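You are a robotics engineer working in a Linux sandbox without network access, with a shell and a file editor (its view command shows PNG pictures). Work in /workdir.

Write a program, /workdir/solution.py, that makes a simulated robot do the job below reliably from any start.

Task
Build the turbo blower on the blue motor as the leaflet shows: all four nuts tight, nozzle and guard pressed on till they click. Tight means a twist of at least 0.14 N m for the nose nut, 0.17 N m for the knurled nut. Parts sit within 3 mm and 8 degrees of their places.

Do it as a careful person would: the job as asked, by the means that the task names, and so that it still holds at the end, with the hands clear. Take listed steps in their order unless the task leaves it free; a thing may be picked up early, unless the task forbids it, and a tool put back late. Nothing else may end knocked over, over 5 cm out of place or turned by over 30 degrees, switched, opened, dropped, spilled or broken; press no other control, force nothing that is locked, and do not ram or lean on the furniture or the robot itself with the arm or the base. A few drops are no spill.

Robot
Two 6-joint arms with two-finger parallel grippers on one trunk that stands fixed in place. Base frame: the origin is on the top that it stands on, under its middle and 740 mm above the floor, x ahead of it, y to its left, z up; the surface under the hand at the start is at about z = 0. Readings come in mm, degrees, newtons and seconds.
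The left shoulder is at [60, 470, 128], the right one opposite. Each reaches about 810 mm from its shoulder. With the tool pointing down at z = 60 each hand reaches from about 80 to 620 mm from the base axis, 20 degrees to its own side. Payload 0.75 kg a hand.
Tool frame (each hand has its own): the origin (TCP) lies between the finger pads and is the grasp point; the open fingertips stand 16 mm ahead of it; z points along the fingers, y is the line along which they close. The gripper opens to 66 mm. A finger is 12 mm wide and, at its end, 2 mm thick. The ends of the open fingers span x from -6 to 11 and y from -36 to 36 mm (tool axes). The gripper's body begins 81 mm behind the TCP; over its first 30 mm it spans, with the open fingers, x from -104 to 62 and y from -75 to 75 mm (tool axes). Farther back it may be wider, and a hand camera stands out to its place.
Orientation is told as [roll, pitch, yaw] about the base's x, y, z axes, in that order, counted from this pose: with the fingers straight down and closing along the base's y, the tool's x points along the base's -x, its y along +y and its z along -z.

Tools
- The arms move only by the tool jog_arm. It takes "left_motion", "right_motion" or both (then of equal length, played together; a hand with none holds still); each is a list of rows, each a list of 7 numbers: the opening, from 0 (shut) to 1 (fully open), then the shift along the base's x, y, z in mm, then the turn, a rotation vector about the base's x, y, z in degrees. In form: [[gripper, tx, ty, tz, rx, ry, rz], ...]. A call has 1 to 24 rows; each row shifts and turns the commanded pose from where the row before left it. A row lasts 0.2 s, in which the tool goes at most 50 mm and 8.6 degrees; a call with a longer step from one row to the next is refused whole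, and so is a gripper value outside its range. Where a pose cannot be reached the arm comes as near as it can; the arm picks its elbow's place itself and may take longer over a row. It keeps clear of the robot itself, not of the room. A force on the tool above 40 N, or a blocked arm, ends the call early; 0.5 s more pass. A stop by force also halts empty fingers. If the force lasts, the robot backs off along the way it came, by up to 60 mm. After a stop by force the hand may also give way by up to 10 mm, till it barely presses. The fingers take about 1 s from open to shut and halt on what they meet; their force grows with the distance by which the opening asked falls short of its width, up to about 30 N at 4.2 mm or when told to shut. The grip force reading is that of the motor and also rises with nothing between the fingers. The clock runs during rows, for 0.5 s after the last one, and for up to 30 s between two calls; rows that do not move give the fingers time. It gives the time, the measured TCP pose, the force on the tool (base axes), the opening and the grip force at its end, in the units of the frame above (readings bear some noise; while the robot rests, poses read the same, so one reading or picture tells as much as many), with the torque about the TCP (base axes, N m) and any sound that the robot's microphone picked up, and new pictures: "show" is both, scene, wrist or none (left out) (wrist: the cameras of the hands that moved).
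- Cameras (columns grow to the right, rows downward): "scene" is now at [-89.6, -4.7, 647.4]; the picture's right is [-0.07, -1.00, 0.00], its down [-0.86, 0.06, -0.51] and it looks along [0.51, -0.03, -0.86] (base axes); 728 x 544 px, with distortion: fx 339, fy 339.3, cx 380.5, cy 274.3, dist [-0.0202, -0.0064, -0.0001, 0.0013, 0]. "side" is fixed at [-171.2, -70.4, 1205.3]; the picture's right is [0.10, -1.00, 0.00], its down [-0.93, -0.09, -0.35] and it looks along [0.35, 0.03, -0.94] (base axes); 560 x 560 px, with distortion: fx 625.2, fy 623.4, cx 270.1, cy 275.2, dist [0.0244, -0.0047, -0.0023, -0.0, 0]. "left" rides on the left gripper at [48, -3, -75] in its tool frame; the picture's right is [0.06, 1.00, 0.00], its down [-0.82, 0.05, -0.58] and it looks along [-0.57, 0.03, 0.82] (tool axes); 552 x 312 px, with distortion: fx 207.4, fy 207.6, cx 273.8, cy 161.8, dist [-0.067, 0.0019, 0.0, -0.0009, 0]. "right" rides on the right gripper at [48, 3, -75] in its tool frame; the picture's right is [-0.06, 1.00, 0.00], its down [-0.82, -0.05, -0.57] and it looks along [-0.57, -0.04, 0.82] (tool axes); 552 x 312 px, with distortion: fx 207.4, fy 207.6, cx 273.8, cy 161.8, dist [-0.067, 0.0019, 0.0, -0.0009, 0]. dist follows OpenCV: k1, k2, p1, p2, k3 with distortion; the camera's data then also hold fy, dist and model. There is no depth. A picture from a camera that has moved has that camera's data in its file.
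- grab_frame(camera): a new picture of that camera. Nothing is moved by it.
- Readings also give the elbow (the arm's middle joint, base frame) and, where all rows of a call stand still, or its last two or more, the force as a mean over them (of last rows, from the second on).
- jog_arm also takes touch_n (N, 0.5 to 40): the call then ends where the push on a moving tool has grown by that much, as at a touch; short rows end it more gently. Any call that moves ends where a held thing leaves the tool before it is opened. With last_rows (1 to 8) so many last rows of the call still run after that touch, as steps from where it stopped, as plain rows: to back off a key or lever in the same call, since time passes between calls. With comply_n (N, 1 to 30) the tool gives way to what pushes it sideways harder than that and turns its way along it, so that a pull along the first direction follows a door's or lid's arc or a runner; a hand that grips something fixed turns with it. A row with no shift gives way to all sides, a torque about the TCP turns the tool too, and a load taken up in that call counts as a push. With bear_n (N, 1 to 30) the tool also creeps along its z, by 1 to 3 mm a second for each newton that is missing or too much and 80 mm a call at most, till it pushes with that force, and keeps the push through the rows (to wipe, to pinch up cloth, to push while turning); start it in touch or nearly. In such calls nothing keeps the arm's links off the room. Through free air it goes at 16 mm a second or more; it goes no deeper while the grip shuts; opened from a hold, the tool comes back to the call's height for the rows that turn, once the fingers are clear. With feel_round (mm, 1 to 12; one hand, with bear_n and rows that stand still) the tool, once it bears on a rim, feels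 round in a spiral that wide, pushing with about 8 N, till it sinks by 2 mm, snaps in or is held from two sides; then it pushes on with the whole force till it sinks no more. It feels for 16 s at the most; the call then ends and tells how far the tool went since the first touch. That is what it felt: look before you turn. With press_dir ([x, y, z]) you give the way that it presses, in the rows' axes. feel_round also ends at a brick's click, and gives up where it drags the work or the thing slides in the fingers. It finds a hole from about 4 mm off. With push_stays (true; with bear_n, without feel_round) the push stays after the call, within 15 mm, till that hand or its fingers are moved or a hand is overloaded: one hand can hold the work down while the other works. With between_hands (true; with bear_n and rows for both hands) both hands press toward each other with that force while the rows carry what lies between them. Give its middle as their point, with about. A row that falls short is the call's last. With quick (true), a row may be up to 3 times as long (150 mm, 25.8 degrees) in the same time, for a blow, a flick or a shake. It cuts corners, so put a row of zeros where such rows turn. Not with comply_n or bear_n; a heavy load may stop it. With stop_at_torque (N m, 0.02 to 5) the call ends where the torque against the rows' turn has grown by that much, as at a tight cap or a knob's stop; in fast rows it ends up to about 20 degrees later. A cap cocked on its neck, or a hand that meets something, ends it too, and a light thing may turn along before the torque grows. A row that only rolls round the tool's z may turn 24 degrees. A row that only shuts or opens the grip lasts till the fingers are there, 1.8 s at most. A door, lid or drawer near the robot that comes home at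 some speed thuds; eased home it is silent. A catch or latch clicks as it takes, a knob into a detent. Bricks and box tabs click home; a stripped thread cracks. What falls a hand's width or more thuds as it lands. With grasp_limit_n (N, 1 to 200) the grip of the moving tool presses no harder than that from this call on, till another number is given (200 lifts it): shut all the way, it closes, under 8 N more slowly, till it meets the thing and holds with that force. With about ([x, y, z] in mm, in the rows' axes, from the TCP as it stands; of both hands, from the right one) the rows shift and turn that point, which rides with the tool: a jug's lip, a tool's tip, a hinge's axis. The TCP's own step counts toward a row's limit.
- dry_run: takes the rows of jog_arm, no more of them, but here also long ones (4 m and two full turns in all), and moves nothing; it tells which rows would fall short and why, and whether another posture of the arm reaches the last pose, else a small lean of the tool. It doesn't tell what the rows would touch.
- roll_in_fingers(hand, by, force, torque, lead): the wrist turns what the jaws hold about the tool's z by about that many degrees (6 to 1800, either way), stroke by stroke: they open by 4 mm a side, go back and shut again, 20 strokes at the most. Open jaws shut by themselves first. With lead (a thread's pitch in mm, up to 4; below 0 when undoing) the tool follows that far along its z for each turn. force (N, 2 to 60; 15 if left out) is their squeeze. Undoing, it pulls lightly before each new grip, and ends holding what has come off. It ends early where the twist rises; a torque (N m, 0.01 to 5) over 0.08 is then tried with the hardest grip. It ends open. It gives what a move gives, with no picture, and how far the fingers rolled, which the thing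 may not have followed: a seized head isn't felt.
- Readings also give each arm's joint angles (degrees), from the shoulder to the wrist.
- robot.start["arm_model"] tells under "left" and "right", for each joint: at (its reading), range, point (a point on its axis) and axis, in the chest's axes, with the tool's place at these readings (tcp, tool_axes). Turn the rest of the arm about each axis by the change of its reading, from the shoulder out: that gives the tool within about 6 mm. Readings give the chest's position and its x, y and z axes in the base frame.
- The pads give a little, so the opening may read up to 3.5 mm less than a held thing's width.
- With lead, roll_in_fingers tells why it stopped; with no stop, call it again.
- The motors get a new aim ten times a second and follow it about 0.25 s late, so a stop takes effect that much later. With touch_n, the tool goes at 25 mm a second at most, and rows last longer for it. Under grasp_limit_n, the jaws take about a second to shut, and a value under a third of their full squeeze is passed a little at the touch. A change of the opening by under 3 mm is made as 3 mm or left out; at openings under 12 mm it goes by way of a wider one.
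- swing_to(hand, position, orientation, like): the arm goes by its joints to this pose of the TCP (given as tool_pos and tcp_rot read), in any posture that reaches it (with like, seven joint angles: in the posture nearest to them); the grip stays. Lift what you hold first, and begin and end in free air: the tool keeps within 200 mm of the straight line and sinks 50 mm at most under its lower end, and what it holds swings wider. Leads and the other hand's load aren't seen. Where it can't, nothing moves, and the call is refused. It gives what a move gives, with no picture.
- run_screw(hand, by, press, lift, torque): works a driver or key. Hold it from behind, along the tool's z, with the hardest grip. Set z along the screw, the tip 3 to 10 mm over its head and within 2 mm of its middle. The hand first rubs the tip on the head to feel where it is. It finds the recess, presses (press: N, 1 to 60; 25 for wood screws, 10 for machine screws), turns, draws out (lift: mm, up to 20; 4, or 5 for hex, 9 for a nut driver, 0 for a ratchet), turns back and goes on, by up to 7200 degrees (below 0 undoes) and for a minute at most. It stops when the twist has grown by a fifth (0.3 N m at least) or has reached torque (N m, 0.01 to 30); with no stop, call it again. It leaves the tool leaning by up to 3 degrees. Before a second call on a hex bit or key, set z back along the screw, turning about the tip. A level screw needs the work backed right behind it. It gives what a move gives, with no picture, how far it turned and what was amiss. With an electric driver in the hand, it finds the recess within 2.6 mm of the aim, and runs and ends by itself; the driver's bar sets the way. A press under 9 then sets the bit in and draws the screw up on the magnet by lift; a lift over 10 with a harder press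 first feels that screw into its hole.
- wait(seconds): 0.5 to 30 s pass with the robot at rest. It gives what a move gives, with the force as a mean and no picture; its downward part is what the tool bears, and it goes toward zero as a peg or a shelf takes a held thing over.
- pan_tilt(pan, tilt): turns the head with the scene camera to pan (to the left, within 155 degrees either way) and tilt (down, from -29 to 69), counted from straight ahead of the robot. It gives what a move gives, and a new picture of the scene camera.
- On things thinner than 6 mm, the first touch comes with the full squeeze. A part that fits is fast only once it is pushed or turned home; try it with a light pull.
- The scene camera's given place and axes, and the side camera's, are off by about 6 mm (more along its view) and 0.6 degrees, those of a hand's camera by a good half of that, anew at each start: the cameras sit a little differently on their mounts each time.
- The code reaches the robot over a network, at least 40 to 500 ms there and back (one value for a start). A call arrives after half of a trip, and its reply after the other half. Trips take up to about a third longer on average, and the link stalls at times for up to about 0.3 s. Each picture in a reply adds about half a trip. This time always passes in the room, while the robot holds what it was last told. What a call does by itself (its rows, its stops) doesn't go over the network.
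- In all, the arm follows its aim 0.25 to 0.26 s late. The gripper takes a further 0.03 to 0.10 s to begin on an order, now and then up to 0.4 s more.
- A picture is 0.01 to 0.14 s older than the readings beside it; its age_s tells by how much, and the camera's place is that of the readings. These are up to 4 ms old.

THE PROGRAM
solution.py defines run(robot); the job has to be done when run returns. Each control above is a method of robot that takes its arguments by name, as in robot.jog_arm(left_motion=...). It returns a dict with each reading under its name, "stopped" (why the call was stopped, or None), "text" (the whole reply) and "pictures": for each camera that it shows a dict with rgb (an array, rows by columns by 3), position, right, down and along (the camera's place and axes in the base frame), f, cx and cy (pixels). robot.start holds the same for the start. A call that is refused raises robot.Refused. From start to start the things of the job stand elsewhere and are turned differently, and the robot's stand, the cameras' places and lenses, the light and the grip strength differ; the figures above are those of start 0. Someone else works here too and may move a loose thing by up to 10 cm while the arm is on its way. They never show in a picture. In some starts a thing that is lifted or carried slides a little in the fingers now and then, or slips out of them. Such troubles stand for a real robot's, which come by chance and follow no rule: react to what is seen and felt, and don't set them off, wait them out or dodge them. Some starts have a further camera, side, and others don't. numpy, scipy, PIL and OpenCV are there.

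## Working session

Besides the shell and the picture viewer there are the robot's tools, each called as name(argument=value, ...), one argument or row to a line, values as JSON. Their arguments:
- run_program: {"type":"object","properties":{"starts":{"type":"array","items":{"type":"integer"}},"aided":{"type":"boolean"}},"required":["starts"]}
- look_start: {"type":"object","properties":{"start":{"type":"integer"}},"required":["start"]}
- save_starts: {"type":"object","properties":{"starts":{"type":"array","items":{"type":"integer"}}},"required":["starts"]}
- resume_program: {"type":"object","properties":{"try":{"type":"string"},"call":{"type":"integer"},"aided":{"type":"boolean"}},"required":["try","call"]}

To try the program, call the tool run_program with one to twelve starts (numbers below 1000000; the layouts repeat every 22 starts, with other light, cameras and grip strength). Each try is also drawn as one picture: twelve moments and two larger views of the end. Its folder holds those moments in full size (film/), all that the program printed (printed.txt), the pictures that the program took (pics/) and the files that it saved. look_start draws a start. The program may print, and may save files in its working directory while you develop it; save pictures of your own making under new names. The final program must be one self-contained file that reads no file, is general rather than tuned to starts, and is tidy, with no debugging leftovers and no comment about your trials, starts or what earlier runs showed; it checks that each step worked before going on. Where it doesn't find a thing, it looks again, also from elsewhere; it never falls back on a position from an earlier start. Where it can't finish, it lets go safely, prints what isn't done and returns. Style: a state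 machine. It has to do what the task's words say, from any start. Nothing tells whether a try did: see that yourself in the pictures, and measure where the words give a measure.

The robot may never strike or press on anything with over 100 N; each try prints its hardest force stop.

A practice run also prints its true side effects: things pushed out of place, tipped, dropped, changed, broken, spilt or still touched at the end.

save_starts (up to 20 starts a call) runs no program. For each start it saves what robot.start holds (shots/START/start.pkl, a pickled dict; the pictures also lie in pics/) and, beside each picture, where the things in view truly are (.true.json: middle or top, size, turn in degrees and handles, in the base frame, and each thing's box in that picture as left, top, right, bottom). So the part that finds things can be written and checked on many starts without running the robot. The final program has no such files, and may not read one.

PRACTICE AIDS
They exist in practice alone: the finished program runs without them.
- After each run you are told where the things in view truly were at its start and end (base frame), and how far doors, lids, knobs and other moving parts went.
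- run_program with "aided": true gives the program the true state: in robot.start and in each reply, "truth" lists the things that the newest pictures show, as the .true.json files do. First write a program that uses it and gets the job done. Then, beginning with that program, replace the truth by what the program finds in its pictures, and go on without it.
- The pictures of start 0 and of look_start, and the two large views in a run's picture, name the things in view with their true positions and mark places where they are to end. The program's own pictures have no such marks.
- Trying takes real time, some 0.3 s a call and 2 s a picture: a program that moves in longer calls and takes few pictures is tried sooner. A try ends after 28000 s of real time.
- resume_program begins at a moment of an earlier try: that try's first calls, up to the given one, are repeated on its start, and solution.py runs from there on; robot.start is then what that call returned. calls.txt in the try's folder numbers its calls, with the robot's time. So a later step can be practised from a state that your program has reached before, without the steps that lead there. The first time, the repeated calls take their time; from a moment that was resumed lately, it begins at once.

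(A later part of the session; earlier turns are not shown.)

```bash
cd /workdir && cat src/m_build.py
```

```text
# ---------------------------------------------------------------- the job

State = enum.Enum("State", "SURVEY CALIBRATE NEXT SEARCH APPROACH GRASP CARRY SET_DOWN INSERT TIGHTEN PRESS RELEASE CHECK "
                           "RECOVER GIVE_UP FINISH DONE")
PARKED = {side: pose(DOWN, (290, shoulder[1], 290)) for side, shoulder in SHOULDERS.items()}
HEAD_POSES = ((0, 59), (15, 54), (-15, 54), (0, 66))
FINGERTIPS = np.array([3, 0, 14.0])
STROKE_END, PITCH = 160.0, 1.1
MOST_SETBACKS, MOST_TURNS = 8, 90  # for one step: mishaps, and turns of the state machine


class Builder:
    """The state machine; each state is the method of its name and returns the next state."""

    def __init__(self, robot):
        self.robot = robot
        self.arms = [Arm(robot, side) for side in SHOULDERS]
        self.room = Room()
        self.head_error = np.zeros(3)
        self.state = State.SURVEY
        self.steps, self.filled, self.refuted = list(STEPS), [], []
        self.arm = self.thing = self.choice = self.hold = None
        self.width = self.gripped = 0.0
        self.setbacks = self.turns = 0
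        self.trouble = self.lost_at = None
        self.calibrated = False

    def run(self):
        while self.state is not State.DONE:
            self.state = self.advance()

    def advance(self):
        self.turns += 1
        if self.turns == MOST_TURNS and self.steps:
            self.trouble = "it does not get on"
            return State.GIVE_UP
        try:
            return getattr(self, self.state.name.lower())()
        except (Halted, Blocked, self.robot.Refused) as trouble:
            self.setbacks += 1
            self.trouble = str(trouble)
            if self.state is State.FINISH:
                return State.FINISH if self.setbacks < MOST_SETBACKS + 4 else State.DONE
            if self.state is State.GIVE_UP:
                return State.FINISH
            return State.RECOVER if self.setbacks < MOST_SETBACKS and self.room.leaflet is not None else State.GIVE_UP

    # ------------------------------------------------------------ what the states share

    @property
    def step(self):
        return self.steps[0]

    def planner(self, thing):
        seats = [seat for seat in self.step.seats if not any(seat is taken for taken in self.filled)]
        return Planner(self.arms, self.room, self.step, seats, thing)

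    def go(self, arm, tool, opening=None, margin=22.0, look=False):
        """Bring a hand to a pose through free air, the other one out of its way first."""
        for other in self.arms:
            if other is not arm and tool is not PARKED[arm.side]:
                self.park(other)
        if not arm.aim_known:
            arm.fix_aim()
        load = self.thing if self.hold is not None and arm is self.arm else None
        balls = hand_balls(max(arm.width, opening or 0))
        if load:
            balls = np.concatenate([balls, load_balls(load.kind, self.hold)])
        pace = 18 if load and load.kind is CASING else 40
        path = route(arm, self.room.solids(without=load), arm.solve(tool), balls, margin, pace)
        arm.trim, arm.opening = np.zeros(6), arm.opening if opening is None else opening
        return arm.follow(path, rest=2, look=look)

    def park(self, arm):
        if remoteness(arm.tool, PARKED[arm.side]) > 60:
            self.go(arm, PARKED[arm.side], FULL_OPENING)

    def head_view(self):
        view = View(self.robot.grab_frame(camera="scene")["pictures"]["scene"])
        view.pose = shift(*self.head_error) @ view.pose
        view.covered = view.cover([hull for arm in self.arms for hull in arm.hulls])
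        return view

    def candidates(self):
        """The loose things that are the next part, or else those that may turn out to be it."""
        kind = self.step.kind
        things = [thing for thing in self.room.loose if all(norm(thing.middle - spot) > 15 for spot in self.refuted)]
        return ([thing for thing in things if thing.kind is kind] or
                [thing for thing in things if thing.kind.paint is kind.paint is Paint.BRASS and thing.clarity < 1.2])

    def height(self):
        """How far the held part is above its seat."""
        return (self.arm.tool @ self.hold)[2, 3] - self.choice.part[2, 3]

    def check_hold(self, view):
        """See how the part sits in the fingers now; return how far it has moved there."""
        if self.arm.width < 0.5 * self.gripped:
            raise Halted("the %s has left the fingers" % self.thing.kind.name)
        before, self.hold = self.hold, inv(view.tool) @ in_hand(view, self.thing.kind, self.hold).pose
        return remoteness(self.hold, before)

    # ------------------------------------------------------------ getting to know the bench

    def survey(self):
        """With the hands out of the picture, find the motor, the leaflet and the rack."""
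        for arm in self.arms:
            arm.fix_aim()
            arm.follow(spaced(arm, [arm.joints, arm.solve(PARKED[arm.side])], 40)[1:], rest=2)
        for pan, tilt in HEAD_POSES:
            view = View(self.robot.pan_tilt(pan=pan, tilt=tilt)["pictures"]["scene"])
            plate = find_plate(view, shift(310, 0, PLATE_HEIGHT), 170)
            self.room.motor = shift(*view.on_level(view.pixels(plate.pose[:3, 3]), PLATE_HEIGHT)[0])
            if plate.share > 0.7 and furnish(self.room, view):
                take_stock(self.room, view)
                return State.CALIBRATE
        self.room.leaflet = None
        raise Blocked("the motor, the rack or the leaflet is not in sight")

    def calibrate(self):
        """Look at the plate from many postures, which tells each arm's errors and shows what lies round the motor."""
        calibration, pictures = Calibration(self.arms, self.room), []
        for arm in self.arms:
            arm.offsets, arm.mount, views = np.zeros(6), arm.nominal_mount, []
            for tool in calibration.viewpoints(arm, 11):
                views.append(self.go(arm, tool, margin=40, look=True))
                pictures.append((arm, arm.reply))
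                calibration.add_plate(arm, views[-1])
            calibration.add_fingers(arm, views)
            if calibration.count(arm) < 6:
                raise Blocked("the %s camera does not make out the motor" % arm.side)
        self.park(self.arms[-1])
        view = self.head_view()
        self.head_error = (self.room.motor - find_plate(view, self.room.motor, 24, (-10, 0, 10)).pose)[:3, 3]
        view.pose = shift(*self.head_error) @ view.pose
        furnish(self.room, view)
        self.room.loose = []
        for view in [view] + [arm.view(reply) for arm, reply in pictures]:
            take_stock(self.room, view)
        self.calibrated = True
        return State.NEXT

    def next(self):
        if not self.steps:
            return State.FINISH
        take_stock(self.room, self.head_view())
        things = self.candidates()
        if not things:
            return State.SEARCH
        self.thing = min(things, key=lambda thing: self.planner(thing).take().cost + 2 * (thing.clarity < 0.25))
        return State.APPROACH

    def search(self):
        """Look for the next part from the head, then with the hands' cameras, first where the head cannot see."""
        for arm in self.arms:
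            self.park(arm)
        view = self.head_view()
        take_stock(self.room, view)
        places = grid_of(600, 20) + (0, 0, 10)
        places = places[(places[:, 0] > -60) & (distances(self.room.solids(), places).min(1) > 4)]
        worths = np.where(sight_gaps(self.room.solids(), places, view.pose[:3, 3]) < 8, 30.0, 1.0)
        if self.lost_at is not None:
            worths *= 1 + 30 * np.exp(-(norm((places - self.lost_at)[:, :2]) / 130) ** 2)
        for _ in range(14):
            if self.candidates():
                return State.NEXT
            spot = lookout(self.arms, self.room, places, worths, (150, 250))
            view = self.go(spot.arm, spot.tool, FULL_OPENING, look=True)
            take_stock(self.room, view)
            if self.lost_at is not None:
                take_stock(self.room, view, PLATE_HEIGHT)
            clear = sight_gaps(self.room.solids(), places, view.pose[:3, 3]) > 5
            worths[clear & view.shows(view.pixels(places)) & (np.abs(view.scale(places) - 2.6) < 2)] *= 0.03
        self.refuted = []
        self.setbacks += 2
        raise Blocked("the %s is not to be found" % self.step.kind.name)

    # ------------------------------------------------------------ taking a part

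    def inspect(self, view):
        """Tell from a close picture what the chosen thing is and just how it lies."""
        thing = self.thing
        paint = take_stock(self.room, view, thing.level)
        if not view.shows(view.pixels(thing.middle)):
            return False
        kind, fit = examine(view, paint, thing, view.covered if thing.level else view.cover(self.room.screens()))
        if fit.share < 0.42 or fit.seen < 0.45:
            return False
        thing.kind, thing.pose, thing.clarity = kind, fit.pose, max(view.scale(thing.middle), 1.2)
        if thing not in self.room.loose:
            self.room.loose.append(thing)
        return True

    def approach(self):
        """Bring a hand before the part and look at it; plan anew if it lies otherwise than was thought."""
        thing = self.thing
        choice = self.planner(thing).take()
        seen = False
        if choice.arm:
            self.arm = choice.arm
            seen = self.inspect(self.go(choice.arm, choice.tool @ shift(z=-BACK_OFF), opening_for(choice.width), look=True))
        if not seen and thing in self.room.loose:
            points = np.concatenate(thing.hulls)
            spot = lookout([choice.arm] if choice.arm else self.arms, self.room, points, np.ones(len(points)),
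                           np.array([100, 150]) + 1.5 * thing.kind.radius, thing)
            seen = self.inspect(self.go(spot.arm, spot.tool, FULL_OPENING, look=True))
            if not seen and thing in self.room.loose:
                self.room.loose.remove(thing)
                self.refuted.append(thing.middle)
        if not seen or thing.kind is not self.step.kind:
            return State.NEXT
        self.choice = self.planner(thing).take()
        if not self.choice.arm:
            raise Blocked("the %s cannot be gripped where it lies" % thing.kind.name)
        if choice.arm is not self.choice.arm or remoteness(self.choice.tool, choice.tool) > 16:
            return State.APPROACH
        outside = self.choice.tool @ shift(z=-BACK_OFF)
        if remoteness(outside, self.arm.aimed) > 16 or self.arm.opening != opening_for(self.choice.width):
            self.go(self.arm, outside, opening_for(self.choice.width))
        return State.GRASP

    def grasp(self):
        arm, choice, thing, kind = self.arm, self.choice, self.thing, self.thing.kind
        thing.failed_grips.append(choice.tool)
        near = shift(z=-(kind.height - kind.tips + 6))
        view = arm.slide(choice.tool @ near, look=True, rest=2)
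        fit = sharpen(view, kind, choice.part, 2, view.covered if thing.level else view.cover(self.room.screens()))
        if fit.seen > 0.45 and fit.share < 0.25:
            raise Halted("the %s is no longer there" % kind.name)
        if fit.seen > 0.6 and fit.share > 0.5:
            change = shift(*(carry(fit.pose, kind.middle) - carry(choice.part, kind.middle)) * (1, 1, 0))
            choice.tool, choice.part = change @ choice.tool, change @ choice.part
        arm.settle(choice.tool @ near, FINGERTIPS, 1.8, 4)
        arm.slide(choice.tool, 6)
        arm.settle(choice.tool, FINGERTIPS, 1.5, 1.5)
        arm.grip(0, 14 if kind is BEARING else 200)
        if abs(arm.width - choice.width + 1) > 4:
            raise Halted("the fingers have not closed on the %s" % kind.name)
        self.hold, self.width, self.gripped = inv(arm.tool) @ choice.part, choice.width, arm.width
        self.hold[1, 3] -= carry(self.hold, (kind.tips + 2) * UP)[1]
        lifted = shift(z=5) @ arm.aimed
        arm.slide(lifted, 3, rest=0)
        self.check_hold(arm.slide(lifted @ shift(z=5 - BACK_OFF), 8, look=True))
        thing.level, thing.failed_grips = 0.0, []
        return State.CARRY

    def carry(self):
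        """Bring the part over its seat, or over a free spot from which it can be taken in a better way."""
        choice = self.planner(self.thing).put(self.arm, self.hold, self.width)
        if not choice.arm:
            raise Blocked("there is no place for the %s" % self.thing.kind.name)
        self.choice = choice
        outside = shift(z=18) @ choice.part if choice.seat is None else choice.part @ self.step.lead_in
        if self.check_hold(self.go(self.arm, shift(z=7) @ outside @ inv(self.hold), look=True)) > 6:
            return State.CARRY
        choice.tool = choice.part @ inv(self.hold)
        return State.SET_DOWN if choice.seat is None else State.INSERT

    def set_down(self):
        arm, choice = self.arm, self.choice
        foot = self.hold[:3, 3]
        arm.slide(shift(z=4) @ choice.tool, 8)
        arm.settle(shift(z=4) @ choice.tool, foot, 2.0, 1.0)
        arm.slide(shift(z=-1.5) @ choice.tool, 2)
        arm.grip(opening_for(self.width))
        self.thing.pose = shift(*(carry(arm.tool, foot) - choice.part[:3, 3]) * (1, 1, 0)) @ choice.part
        self.thing.moves += 1
        self.hold = None
        arm.slide(arm.aimed @ shift(z=-BACK_OFF), 8)
        return State.APPROACH

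    # ------------------------------------------------------------ fitting it

    def insert(self):
        arm, step, choice = self.arm, self.step, self.choice
        lead_in = choice.part @ step.lead_in @ inv(self.hold)
        arm.snapped = False
        arm.slide(lead_in, 5)
        arm.settle(lead_in, self.hold[:3, 3], 1.0 if step.kind is VANE else 0.7, 3.5)
        if step.kind is VANE:
            for back, tilt, height in ((8, 7, 1), (-2, 7, 0), (-1, 0, -3), (3, 0, -3), (-2, 0, -3), (0, 0, -3)):
                view = arm.slide(choice.part @ tipped(back, tilt, height) @ inv(self.hold), 2.5, look=back == 0)
            self.check_hold(view)
            return State.RELEASE
        self.lower(step.entry - 7, 2, step.entry - 2.5)
        if step.twist_needed:
            return State.TIGHTEN
        if step.clicks:
            return State.PRESS
        self.lower(step.lowest - 3, 5, step.lowest + 2.5)
        return State.RELEASE

    def lower(self, aim, pace, enough):
        """Lower the part toward a height over its seat; if it stays higher than enough, feel for the way in."""
        arm = self.arm
        self.check_hold(arm.slide(shift(z=aim) @ self.choice.tool, pace, look=True))
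        if self.height() > enough:
            self.check_hold(arm.send([arm.row()] * 3, look=True, bear_n=4, feel_round=3, press_dir=[0, 0, -1]))
            if self.height() > enough:
                raise Halted("the %s does not go in" % self.thing.kind.name)
            self.choice.tool = shift(z=-self.height()) @ arm.tool

    def regrip(self, height):
        """Let go of a nut that is this high over its seat, wind the wrist back and take the nut again."""
        arm, kind = self.arm, self.thing.kind
        pads = np.array([1.0, 0, 14])
        arm.grip(kind.width + 9)
        arm.roll(-STROKE_END - arm.rolled)
        tool = pose(self.choice.tool[:3, :3])
        tool = tool @ pose(rz(bearing_of((inv(tool) @ arm.tool)[:, 0])))
        tool = shift(*carry(self.choice.part, (height + kind.tips + 2) * UP) - carry(tool, pads)) @ tool
        arm.settle(tool, pads, 1.6, 2.2, tries=4)
        arm.relax()
        arm.grip(0)
        if arm.width < 0.6 * kind.width:
            raise Halted("the %s is not on its thread" % kind.name)

    def tighten(self):
        """Run a nut down by long strokes of the wrist, then turn it by short ones till the fingers slip on it."""
        arm = self.arm
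        height, seated, proofs = min(self.height(), self.step.entry), False, 0
        self.hold = None
        for _ in range(20):
            self.regrip(height)
            before = arm.rolled
            try:
                if seated:
                    twists = []
                    for _ in range(3):
                        arm.roll(15, 8)
                        twists.append(arm.twist)
                    seated = np.median(twists) >= self.step.twist_needed
                    proofs += seated
                else:
                    arm.roll(STROKE_END - arm.rolled, stop_at_torque=0.1)
            except Halted as stop:
                seated = "torque" in str(stop)
            if proofs == 2:
                return State.RELEASE
            height = max(height - PITCH * (arm.rolled - before) / 360, 0)
        raise Halted("the %s does not get tight" % self.thing.kind.name)

    def press(self):
        """Push a part home till it snaps: the guard by its knob, the nozzle with the fingers wedged in its mouth."""
        arm, seat = self.arm, self.choice.part
        if self.thing.kind is NOZZLE and not arm.snapped:
            arm.grip(FULL_OPENING)
            self.hold = None
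            tool = pose(arm.tool[:3, :3])
            tool = shift(*carry(seat, (NOZZLE.height - 2) * UP) - carry(tool, (2, 0, 16))) @ tool
            arm.slide(shift(z=14) @ tool, 6)
            arm.grip(40)
            arm.slide(tool, 4)
            arm.settle(tool, np.array([2, 0, 16]), 1.5, 3)
        for force in (8, 14, 19, 23, 26, 28, 30, 30):
            if not arm.snapped:
                with contextlib.suppress(Halted):
                    arm.send([arm.row()] * 8, bear_n=force, press_dir=[0, 0, -1])
        return State.RELEASE

    def release(self):
        arm, step = self.arm, self.step
        self.hold = None
        if arm.opening == 0:
            arm.grip(min(self.width + 8, FULL_OPENING))
        top = self.choice.part[2, 3] + max(step.kind.height, step.entry) + 14
        arm.slide(shift(z=max(top - carry(arm.aimed, FINGERTIPS)[2], 10)) @ arm.aimed, 8, rest=0)
        return State.CHECK

    def check(self):
        """See that the part sits where it belongs."""
        step, thing, seat = self.step, self.thing, self.choice.part
        fit = on_motor(self.arm.look(), step.kind, seat)
        thing.pose = seat
        self.room.loose.remove(thing)
        self.room.built.append(thing)
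        self.filled.append(self.choice.seat)
        self.steps.pop(0)
        self.setbacks = self.turns = 0
        self.refuted, self.lost_at, self.thing = [], None, None
        return State.NEXT

    # ------------------------------------------------------------ mishaps, and the end

    def recover(self):
        """Draw back from whatever went wrong, with the part if it is still in the fingers."""
        if not self.calibrated:
            return State.CALIBRATE
        arm = self.arm
        if arm is None or self.thing is None:
            return State.NEXT
        arm.fix_aim()
        if self.hold is not None:
            arm.grip(0)
            if arm.width < 0.5 * self.gripped:
                self.lost_at, self.hold = (arm.tool @ self.hold)[:3, 3], None
                self.room.loose.remove(self.thing)
        elif arm.opening == 0:
            arm.grip(opening_for(self.thing.kind.width))
        tips = carry(arm.tool, FINGERTIPS)
        if norm((tips - self.room.motor[:3, 3])[:2]) < PLATE_RADIUS and tips[2] > PLATE_HEIGHT:
            clear = self.room.motor[2, 3] + self.step.seats[0][2, 3] + self.step.entry + self.step.kind.height + 12
            arm.slide(shift(z=max(clear - tips[2], 5)) @ arm.aimed, 5)
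        elif tips[2] < 60:
            arm.slide(arm.aimed @ shift(z=-40), 6)
        return State.NEXT if self.hold is None else State.CARRY

    def give_up(self):
        """Put down what is held, and say what is left to do."""
        left = collections.Counter(step.kind.name for step in self.steps)
        print("Not finished (%s). Not fitted: %s." % (self.trouble, ", ".join("%d %s" % (n, name) for name, n in left.items())))
        self.steps, step = [], self.step
        if self.hold is not None:
            self.choice = Planner(self.arms, self.room, step, step.seats, self.thing).onto_bench(self.arm, self.hold, self.width)
            if self.choice.arm:
                self.go(self.arm, shift(z=25) @ self.choice.tool)
                self.set_down()
        return State.FINISH

    def finish(self):
        if self.room.leaflet is not None:
            for arm in self.arms:
                self.park(arm)
        return State.DONE


def run(robot):
    Builder(robot).run()
```

```bash
cd /workdir && cat src/a_geom.py src/b_vision.py src/c_shapes.py
```

```text
import collections
import contextlib
import copy
import enum
import itertools

import cv2
import numpy as np
from scipy.spatial.transform import Rotation


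# ---------------------------------------------------------------- geometry (mm and degrees)

UP = np.array([0.0, 0.0, 1.0])
DOWN = np.diag([-1.0, 1.0, -1.0])  # the tool's axes with the fingers straight down


def turn(vector):
    return cv2.Rodrigues(np.radians(np.asarray(vector, float)))[0]


def turn_vector(rotation):
    return np.degrees(Rotation.from_matrix(rotation[:3, :3]).as_rotvec())


def rx(angle):
    return turn([angle, 0, 0])


def ry(angle):
    return turn([0, angle, 0])


def rz(angle):
    return turn([0, 0, angle])


def pose(rotation=None, position=(0, 0, 0)):
    frame = np.eye(4)
    frame[:3, 3] = position
    if rotation is not None:
        frame[:3, :3] = rotation
    return frame


def shift(x=0.0, y=0.0, z=0.0):
    return pose(None, (x, y, z))


def twist(six):
    return pose(turn(six[3:]), six[:3])


def untwist(frame):
    return np.r_[frame[:3, 3], turn_vector(frame)]


def inv(frame):
    return pose(frame[:3, :3].T, -frame[:3, 3] @ frame[:3, :3])


def carry(frame, points):
    return np.asarray(points, float) @ frame[:3, :3].T + frame[:3, 3]


def norm(vectors):
    return np.linalg.norm(vectors, axis=-1)


def unit(vectors):
    return vectors / np.maximum(norm(vectors), 1e-9)[..., None]


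def wrap(angle):
    return (angle + 180) % 360 - 180


def bearing_of(vector):
    return np.degrees(np.arctan2(vector[1], vector[0]))


def angle_between(a, b):
    return np.degrees(np.arccos(np.clip(unit(a) @ unit(b), -1, 1)))


def spokes(angles):
    angles = np.radians(angles)
    return np.stack([np.cos(angles), np.sin(angles), np.zeros_like(angles)], -1)


def least_squares(residuals, start, rounds=4, step=1e-3):
    """Gauss-Newton on residuals that are already scaled by their deviations."""
    x = np.array(start, float)
    for _ in range(rounds):
        r = residuals(x)
        slope = np.array([residuals(x + step * e) - r for e in np.eye(len(x))]).T / step
        x -= np.linalg.lstsq(slope, r, rcond=None)[0]
    return x


# ---------------------------------------------------------------- pictures and edge fitting

BRIGHT, DARK, ORANGE, BRASS, GREY, ANY = range(6)  # what is higher inside an edge than outside
CUE_STEP = np.array([0.10, 0.10, 0.025, 0.018, 0.012, 0.0])  # the least step of each cue that counts


def cues(colour):
    r, g, b = colour[..., 0], colour[..., 1], colour[..., 2]
    total = r + g + b + 0.12
    light = np.log(np.maximum(total, 0.05))
    return np.stack([light, -light, (r - g) / total, (0.5 * (r + g) - b) / total, (r - g) / total, 0 * r], -1)


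def sample(image, pixels):
    flat = np.clip(pixels.reshape(-1, 2), -9, 9999).astype(np.float32)
    count = len(flat)
    flat = np.concatenate([flat, np.zeros((-count % 256 or 256, 2), np.float32)]).reshape(-1, 256, 2)
    values = cv2.remap(image, flat, None, cv2.INTER_CUBIC, borderMode=cv2.BORDER_REPLICATE)
    return values.reshape(-1, *image.shape[2:])[:count].reshape(*pixels.shape[:-1], *image.shape[2:])


class Paint(enum.IntEnum):
    BENCH, HIDDEN, SILVER, BLACK, RED, ORANGE, BRASS, YELLOW = range(8)


def paints(colour):
    """Each pixel's paint, told by how its hue and brightness differ from those of the green bench."""
    colour = cv2.GaussianBlur(colour, (0, 0), 0.6)
    r, g, b = np.moveaxis(colour, -1, 0)
    green = (g > 1.12 * r) & (g > 1.02 * b) & (g > 0.2)
    bench = np.median(colour[green], 0) if green.sum() > 400 else np.array([0.47, 0.61, 0.53])
    r, light, b = np.moveaxis(np.log((colour + 0.03) / (bench + 0.03)), -1, 0)
    strength, hue = np.hypot(r - light, b - light), np.degrees(np.arctan2(b - light, r - light))
    bright = light > 0.25
    even = cv2.morphologyEx(light, cv2.MORPH_GRADIENT, np.ones((9, 9))) < 0.2
    rules = {Paint.RED: (strength > 0.45) & (hue > -8) & (hue < 14),
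             Paint.ORANGE: (strength > 0.42) & (hue < 0) & (hue > np.where(light < -0.6, -54, -36)) & ~bright,
             Paint.YELLOW: (strength > 0.65) & (hue < -55) & (hue > -110) & (light > -0.5),
             Paint.BRASS: (strength > np.where(bright, 0.2, 0.26)) & (hue < np.where(bright, -8, -24)) & (hue > -110),
             Paint.BENCH: (strength < np.select([(hue < -24) | (hue > 100), even], [0.27, 0.22], 0.15)) & (light > -0.85),
             Paint.SILVER: light > -0.2}
    return np.select(list(rules.values()), list(rules), Paint.BLACK).astype(np.uint8)


class View:
    """A picture with its lens, the camera's pose in the base frame and a mask of covered pixels."""

    def __init__(self, picture):
        self.colour = picture["rgb"].astype(np.float32) / 255
        self.focal = np.array([picture["f"], picture.get("fy", picture["f"])], float)
        self.centre = np.array([picture["cx"], picture["cy"]], float)
        self.dist = np.array(picture.get("dist", np.zeros(5)), float)
        u, _, vt = np.linalg.svd(np.array([picture["right"], picture["down"], picture["along"]], float).T)
        self.pose = pose(u @ vt, picture["position"])
        self.covered = np.zeros(self.colour.shape[:2], np.uint8)

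    def lens(self, points):
        depth = np.maximum(points[..., 2], 1e-3)
        x, y = np.clip(points[..., 0] / depth, -6, 6), np.clip(points[..., 1] / depth, -6, 6)
        k1, k2, p1, p2, k3 = self.dist
        r = np.minimum(x * x + y * y, 4.3)
        gain = 1 + r * (k1 + r * (k2 + r * k3))
        bent = np.stack([x * gain + 2 * p1 * x * y + p2 * (r + 2 * x * x),
                         y * gain + 2 * p2 * x * y + p1 * (r + 2 * y * y)], -1)
        return self.centre + self.focal * bent

    def pixels(self, points):
        return self.lens(carry(inv(self.pose), points))

    def scale(self, points):
        """Pixels a millimetre at these points."""
        return self.focal[0] / np.maximum((points - self.pose[:3, 3]) @ self.pose[:3, 2], 1)

    def rays(self, pixels):
        matrix = np.array([[self.focal[0], 0, self.centre[0]], [0, self.focal[1], self.centre[1]], [0, 0, 1]])
        flat = cv2.undistortPoints(np.asarray(pixels, float).reshape(-1, 1, 2), matrix, self.dist)[:, 0]
        return unit(np.c_[flat, np.ones(len(flat))]) @ self.pose[:3, :3].T

    def on_level(self, pixels, height):
        rays = self.rays(pixels)
        return self.pose[:3, 3] + rays * ((height - self.pose[2, 3]) / np.minimum(rays[:, 2], -1e-3))[:, None]

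    def shows(self, pixels, covered=None):
        covered = self.covered if covered is None else covered
        rows, columns = covered.shape
        u, v = np.rint(pixels[..., 0]).astype(int), np.rint(pixels[..., 1]).astype(int)
        inside = (u >= 2) & (u < columns - 2) & (v >= 2) & (v < rows - 2)
        return inside & (covered[np.clip(v, 0, rows - 1), np.clip(u, 0, columns - 1)] == 0)

    def cover(self, hulls, margin=2, onto=None):
        """The mask with the outlines of these convex point sets (base frame) added."""
        mask = (self.covered if onto is None else onto).copy()
        for points in hulls:
            local = carry(inv(self.pose), points)
            local = local[local[:, 2] > 5]
            if len(local) > 2:
                outline = cv2.convexHull(np.rint(self.lens(local)).astype(np.int32))
                cv2.fillConvexPoly(mask, outline, 1)
                if margin:
                    cv2.polylines(mask, [outline], True, 1, 2 * margin + 1)
        return mask


class Edges:
    """Points on a thing's visible edges, with the way along each edge, the way out of it and its cue."""

    def __init__(self, points, along, out, cue):
        self.points = np.reshape(points, (-1, 3))
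        self.along = np.broadcast_to(along, self.points.shape)
        self.out = np.broadcast_to(out, self.points.shape)
        self.cue = np.broadcast_to(cue, len(self.points)).astype(int)

    def __getitem__(self, keep):
        return Edges(self.points[keep], self.along[keep], self.out[keep], self.cue[keep])

    def moved(self, frame):
        return Edges(carry(frame, self.points), self.along @ frame[:3, :3].T, self.out @ frame[:3, :3].T, self.cue)

    @staticmethod
    def join(parts):
        return Edges(*(np.concatenate([getattr(p, name) for p in parts]) for name in ("points", "along", "out", "cue")))

    @staticmethod
    def circle(radius, height, cue, step=2.0):
        out = spokes(np.linspace(0, 360, int(np.clip(2 * np.pi * radius / step, 14, 110)), endpoint=False))
        return Edges(radius * out + height * UP, np.cross(UP, out), out, cue)

    @staticmethod
    def line(a, b, out, cue, step=2.0):
        a, b = np.asarray(a, float), np.asarray(b, float)
        count = max(1, int(round(norm(b - a) / step)) - 1)
        return Edges(a + np.outer(np.arange(1, count + 1) / (count + 1), b - a), unit(b - a), out, cue)

    def in_picture(self, view, to_camera):
        """Pixels of the points and the unit normals there, pointing out."""
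        at = view.lens(carry(to_camera, self.points))
        along = unit(view.lens(carry(to_camera, self.points + 0.1 * self.along)) - at)
        normal = np.stack([along[:, 1], -along[:, 0]], -1)
        outward = view.lens(carry(to_camera, self.points + 0.1 * self.out)) - at
        return at, normal * np.where((outward * normal).sum(1) < 0, -1, 1)[:, None]


def find_steps(view, at, normal, cue, reach):
    """Along each normal, the offset of the best colour step that has the right cue, and whether there is one."""
    offsets = np.arange(-reach - 1.5, reach + 1.51, 0.5)
    colours = sample(view.colour, at[:, None] + normal[:, None] * offsets[:, None])
    rows = np.arange(len(at))
    level = cues(colours)[rows, :, cue]
    size = norm(colours[:, 4:] - colours[:, :-4])
    offsets = offsets[2:-2]
    fits = (level[:, :-4] - level[:, 4:] >= CUE_STEP[cue][:, None])[:, 1:-1]
    peak = fits & (size[:, 1:-1] >= size[:, :-2]) & (size[:, 1:-1] >= size[:, 2:]) & (size[:, 1:-1] > 0.04)
    worth = peak * np.sqrt(size[:, 1:-1]) * np.exp(-0.5 * (offsets[1:-1] / reach) ** 2)
    best = worth.argmax(1) + 1
    before, top, after = size[rows, best - 1], size[rows, best], size[rows, best + 1]
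    between = np.clip(0.5 * (before - after) / np.minimum(before - 2 * top + after, -1e-6), -1, 1)
    return offsets[best] + 0.5 * between, peak.any(1)


class Fit:
    """A shape's pose in the base frame as one picture has it, and how well its edges were met."""

    def __init__(self, frame, share=0.0, count=0, seen=0.0, information=None):
        self.pose, self.share, self.count, self.seen, self.information = frame, share, count, seen, information


def spread_about(axes, frame, deviations):
    """Deviations along and about some axes (a pose), as a spread for a shape that has this pose."""
    relative = inv(frame) @ axes
    rotation, lever = relative[:3, :3], np.radians(np.cross(relative[:3, 3], relative[:3, :3].T).T)
    return np.block([[rotation, lever], [0 * rotation, rotation]]) * deviations


def fit_shape(view, shape, guess, spread, reaches=(4, 3, 2, 1.5), covered=None, start=None):
    """Move a shape from a guess onto its edges. spread: how far it may be off along and about its own axes."""
    spread = np.asarray(spread, float)
    spread = np.diag(spread) if spread.ndim == 1 else spread
    prior = inv(view.pose) @ guess
    x = np.zeros(spread.shape[1])
    if start is not None:
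        x = np.linalg.lstsq(spread, untwist(inv(guess) @ start), rcond=None)[0]
    for reach in reaches:
        to_camera = prior @ twist(spread @ x)
        edges = shape.edges(inv(to_camera)[:3, 3])
        at, normal = edges.in_picture(view, to_camera)
        visible = view.shows(at, covered)
        if visible.sum() < 6:
            return Fit(guess)
        edges, at, normal = edges[visible], at[visible], normal[visible]
        offset, found = find_steps(view, at, normal, edges.cue, reach)
        slope = np.array([((view.lens(carry(prior @ twist(spread @ (x + 1e-3 * e)), edges.points)) - at)
                           * normal).sum(1) for e in np.eye(len(x))]).T / 1e-3
        step = np.zeros(len(x))
        for width in np.linspace(reach, 0.3 * reach, 4):
            weight = found / (1 + ((offset - slope @ step) / width) ** 2) ** 2 / 0.6 ** 2
            information = slope.T @ (slope * weight[:, None])
            step = np.linalg.solve(information + np.eye(len(x)), slope.T @ (weight * offset) - x)
        x += step
    met = found & (np.abs(offset - slope @ step) < 0.8)
    return Fit(guess @ twist(spread @ x), met.mean(), met.sum(), visible.mean(), information)


def edge_scores(view, edges, frames, covered=None):
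    """For each of many poses of the same edges, how much of them the picture shows (-1 to 1)."""
    local = inv(view.pose) @ frames
    points = np.stack([edges.points, edges.points + 0.1 * edges.along, edges.points + 0.1 * edges.out])
    at, ahead, outside = view.lens(np.einsum("fij,knj->kfni", local[:, :3, :3], points) + local[:, None, :3, 3])
    along = unit(ahead - at)
    normal = np.stack([along[..., 1], -along[..., 0]], -1)
    normal *= np.where(((outside - at) * normal).sum(-1) < 0, -1.4, 1.4)[..., None]
    pick = np.broadcast_to(edges.cue[None, :, None], (*at.shape[:2], 1))
    step = np.take_along_axis(cues(sample(view.colour, at - normal)) - cues(sample(view.colour, at + normal)), pick, 2)
    value = np.clip(step[..., 0] / (4 * CUE_STEP[edges.cue] + 1e-6), -1, 1)
    visible = view.shows(at, covered) & (edges.cue != ANY)
    return (value * visible).sum(1) / np.maximum(visible.sum(1), 0.4 * len(edges.points))


# ---------------------------------------------------------------- shapes

class Turned:
    """A solid of revolution about z. profile: its closed section as (radius, height), counter-clockwise.
    rims: (radius, height, cue) of its sharp circles. flanks: (index in the profile, cue) of its outline's sides."""

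    def __init__(self, profile, rims, flanks=(), step=1.6):
        self.profile = np.array(profile, float)
        self.flanks, self.step = flanks, step
        self.rims = Edges.join([Edges.circle(r, z, cue, step) for r, z, cue, *_ in rims])
        self.rim_outline_only = np.concatenate(
            [np.full(len(Edges.circle(r, z, cue, step).points), bool(only)) for r, z, cue, *only in rims])

    def hides(self, points, eye):
        """Which points (in the shape's frame) the solid hides from the eye."""
        way = eye - points
        (r0, z0), (r1, z1) = self.profile.T, np.roll(self.profile, -1, 0).T
        dr, dz = r1 - r0, np.where(np.abs(z1 - z0) < 1e-3, 1e-3, z1 - z0)
        base = r0 + (points[:, 2:] - z0) * dr / dz
        gain = way[:, 2:] * dr / dz
        a = (way[:, :2] ** 2).sum(1)[:, None] - gain ** 2
        b = (points[:, :2] * way[:, :2]).sum(1)[:, None] - base * gain
        c = (points[:, :2] ** 2).sum(1)[:, None] - base ** 2
        square = b * b - a * c
        root = np.sqrt(np.maximum(square, 0))
        hidden = np.zeros(len(points), bool)
        for sign in (-1, 1):
            t = (sign * root - b) / np.where(np.abs(a) < 1e-9, 1e-9, a)
            share = (points[:, 2:] + t * way[:, 2:] - z0) / dz
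            hidden |= ((square > 0) & (t * norm(way)[:, None] > 0.7) & (t < 1) & (share >= 0) & (share <= 1)).any(1)
        return hidden

    def edges(self, eye):
        rims = self.rims
        behind = rims.points + 0.4 * rims.out + 60 * unit(rims.points - eye)
        parts = [rims[~(self.rim_outline_only & self.hides(behind, eye))]]
        for index, cue in self.flanks:
            (r0, z0), (r1, z1) = self.profile[index], self.profile[index + 1]
            cosine = (r0 + (eye[2] - z0) * (r1 - r0) / (z1 - z0)) / max(norm(eye[:2]), 1e-6)
            if abs(cosine) < 0.9:
                for out in spokes(bearing_of(eye) + np.degrees(np.arccos(cosine)) * np.array([-1, 1])):
                    parts.append(Edges.line(r0 * out + z0 * UP, r1 * out + z1 * UP, out, cue, self.step))
        edges = Edges.join(parts)
        return edges[~self.hides(edges.points + 0.15 * edges.out * (edges.cue != DARK)[:, None], eye)]


class Prism:
    """A convex outline (counter-clockwise) drawn up along z. A face that is seen almost edge-on counts as hidden."""

    def __init__(self, outline, bottom, top, cue):
        self.low = np.c_[outline, np.full(len(outline), bottom)]
        self.high = np.c_[outline, np.full(len(outline), top)]
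        self.normals = unit(np.cross(np.roll(self.low, -1, 0) - self.low, UP))
        self.cue = cue

    def edges(self, eye):
        facing = (unit(eye - self.low) * self.normals).sum(1) > 0.07
        parts = []
        for i, normal in enumerate(self.normals):
            for corners, cap in ((self.high, UP), (self.low, -UP)):
                a, b = corners[i], corners[(i + 1) % len(corners)]
                seen = int(facing[i]) + int(unit(eye - corners[0]) @ cap > 0.07)
                if seen:
                    step = np.clip(norm(b - a) / 6, 0.5, 2)
                    parts.append(Edges.line(a, b, normal + cap, self.cue if seen == 1 else ANY, step))
            if facing[i] != facing[i - 1]:
                parts.append(Edges.line(self.low[i], self.high[i], normal + self.normals[i - 1], self.cue, 2.5))
        return Edges.join(parts)


class Drawing:
    """Edges that look the same from everywhere."""

    def __init__(self, edges):
        self.fixed = edges

    def edges(self, eye):
        return self.fixed


class Group:
    """Several shapes at their poses; the turned ones hide the others."""

    def __init__(self, members):
        self.members = members

    def edges(self, eye):
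        parts = []
        for shape, frame in self.members:
            edges = shape.edges(carry(inv(frame), eye)).moved(frame)
            for other, other_frame in self.members:
                if other is not shape and isinstance(other, Turned) and len(edges.points):
                    back = inv(other_frame)
                    edges = edges[~other.hides(carry(back, edges.points), carry(back, eye))]
            parts.append(edges)
        return Edges.join(parts)


def outline_edges(outline, cue, step=2.5):
    corners = np.c_[outline, np.zeros(len(outline))]
    return Edges.join([Edges.line(a, b, np.cross(b - a, UP), cue, step) for a, b in zip(corners, np.roll(corners, -1, 0))])


def wedge(half_length, thin, wide, blunt, shoulder):
    return np.array([(-half_length, -thin), (shoulder, -wide), (half_length, -blunt),
                     (half_length, blunt), (shoulder, wide), (-half_length, thin)])
```

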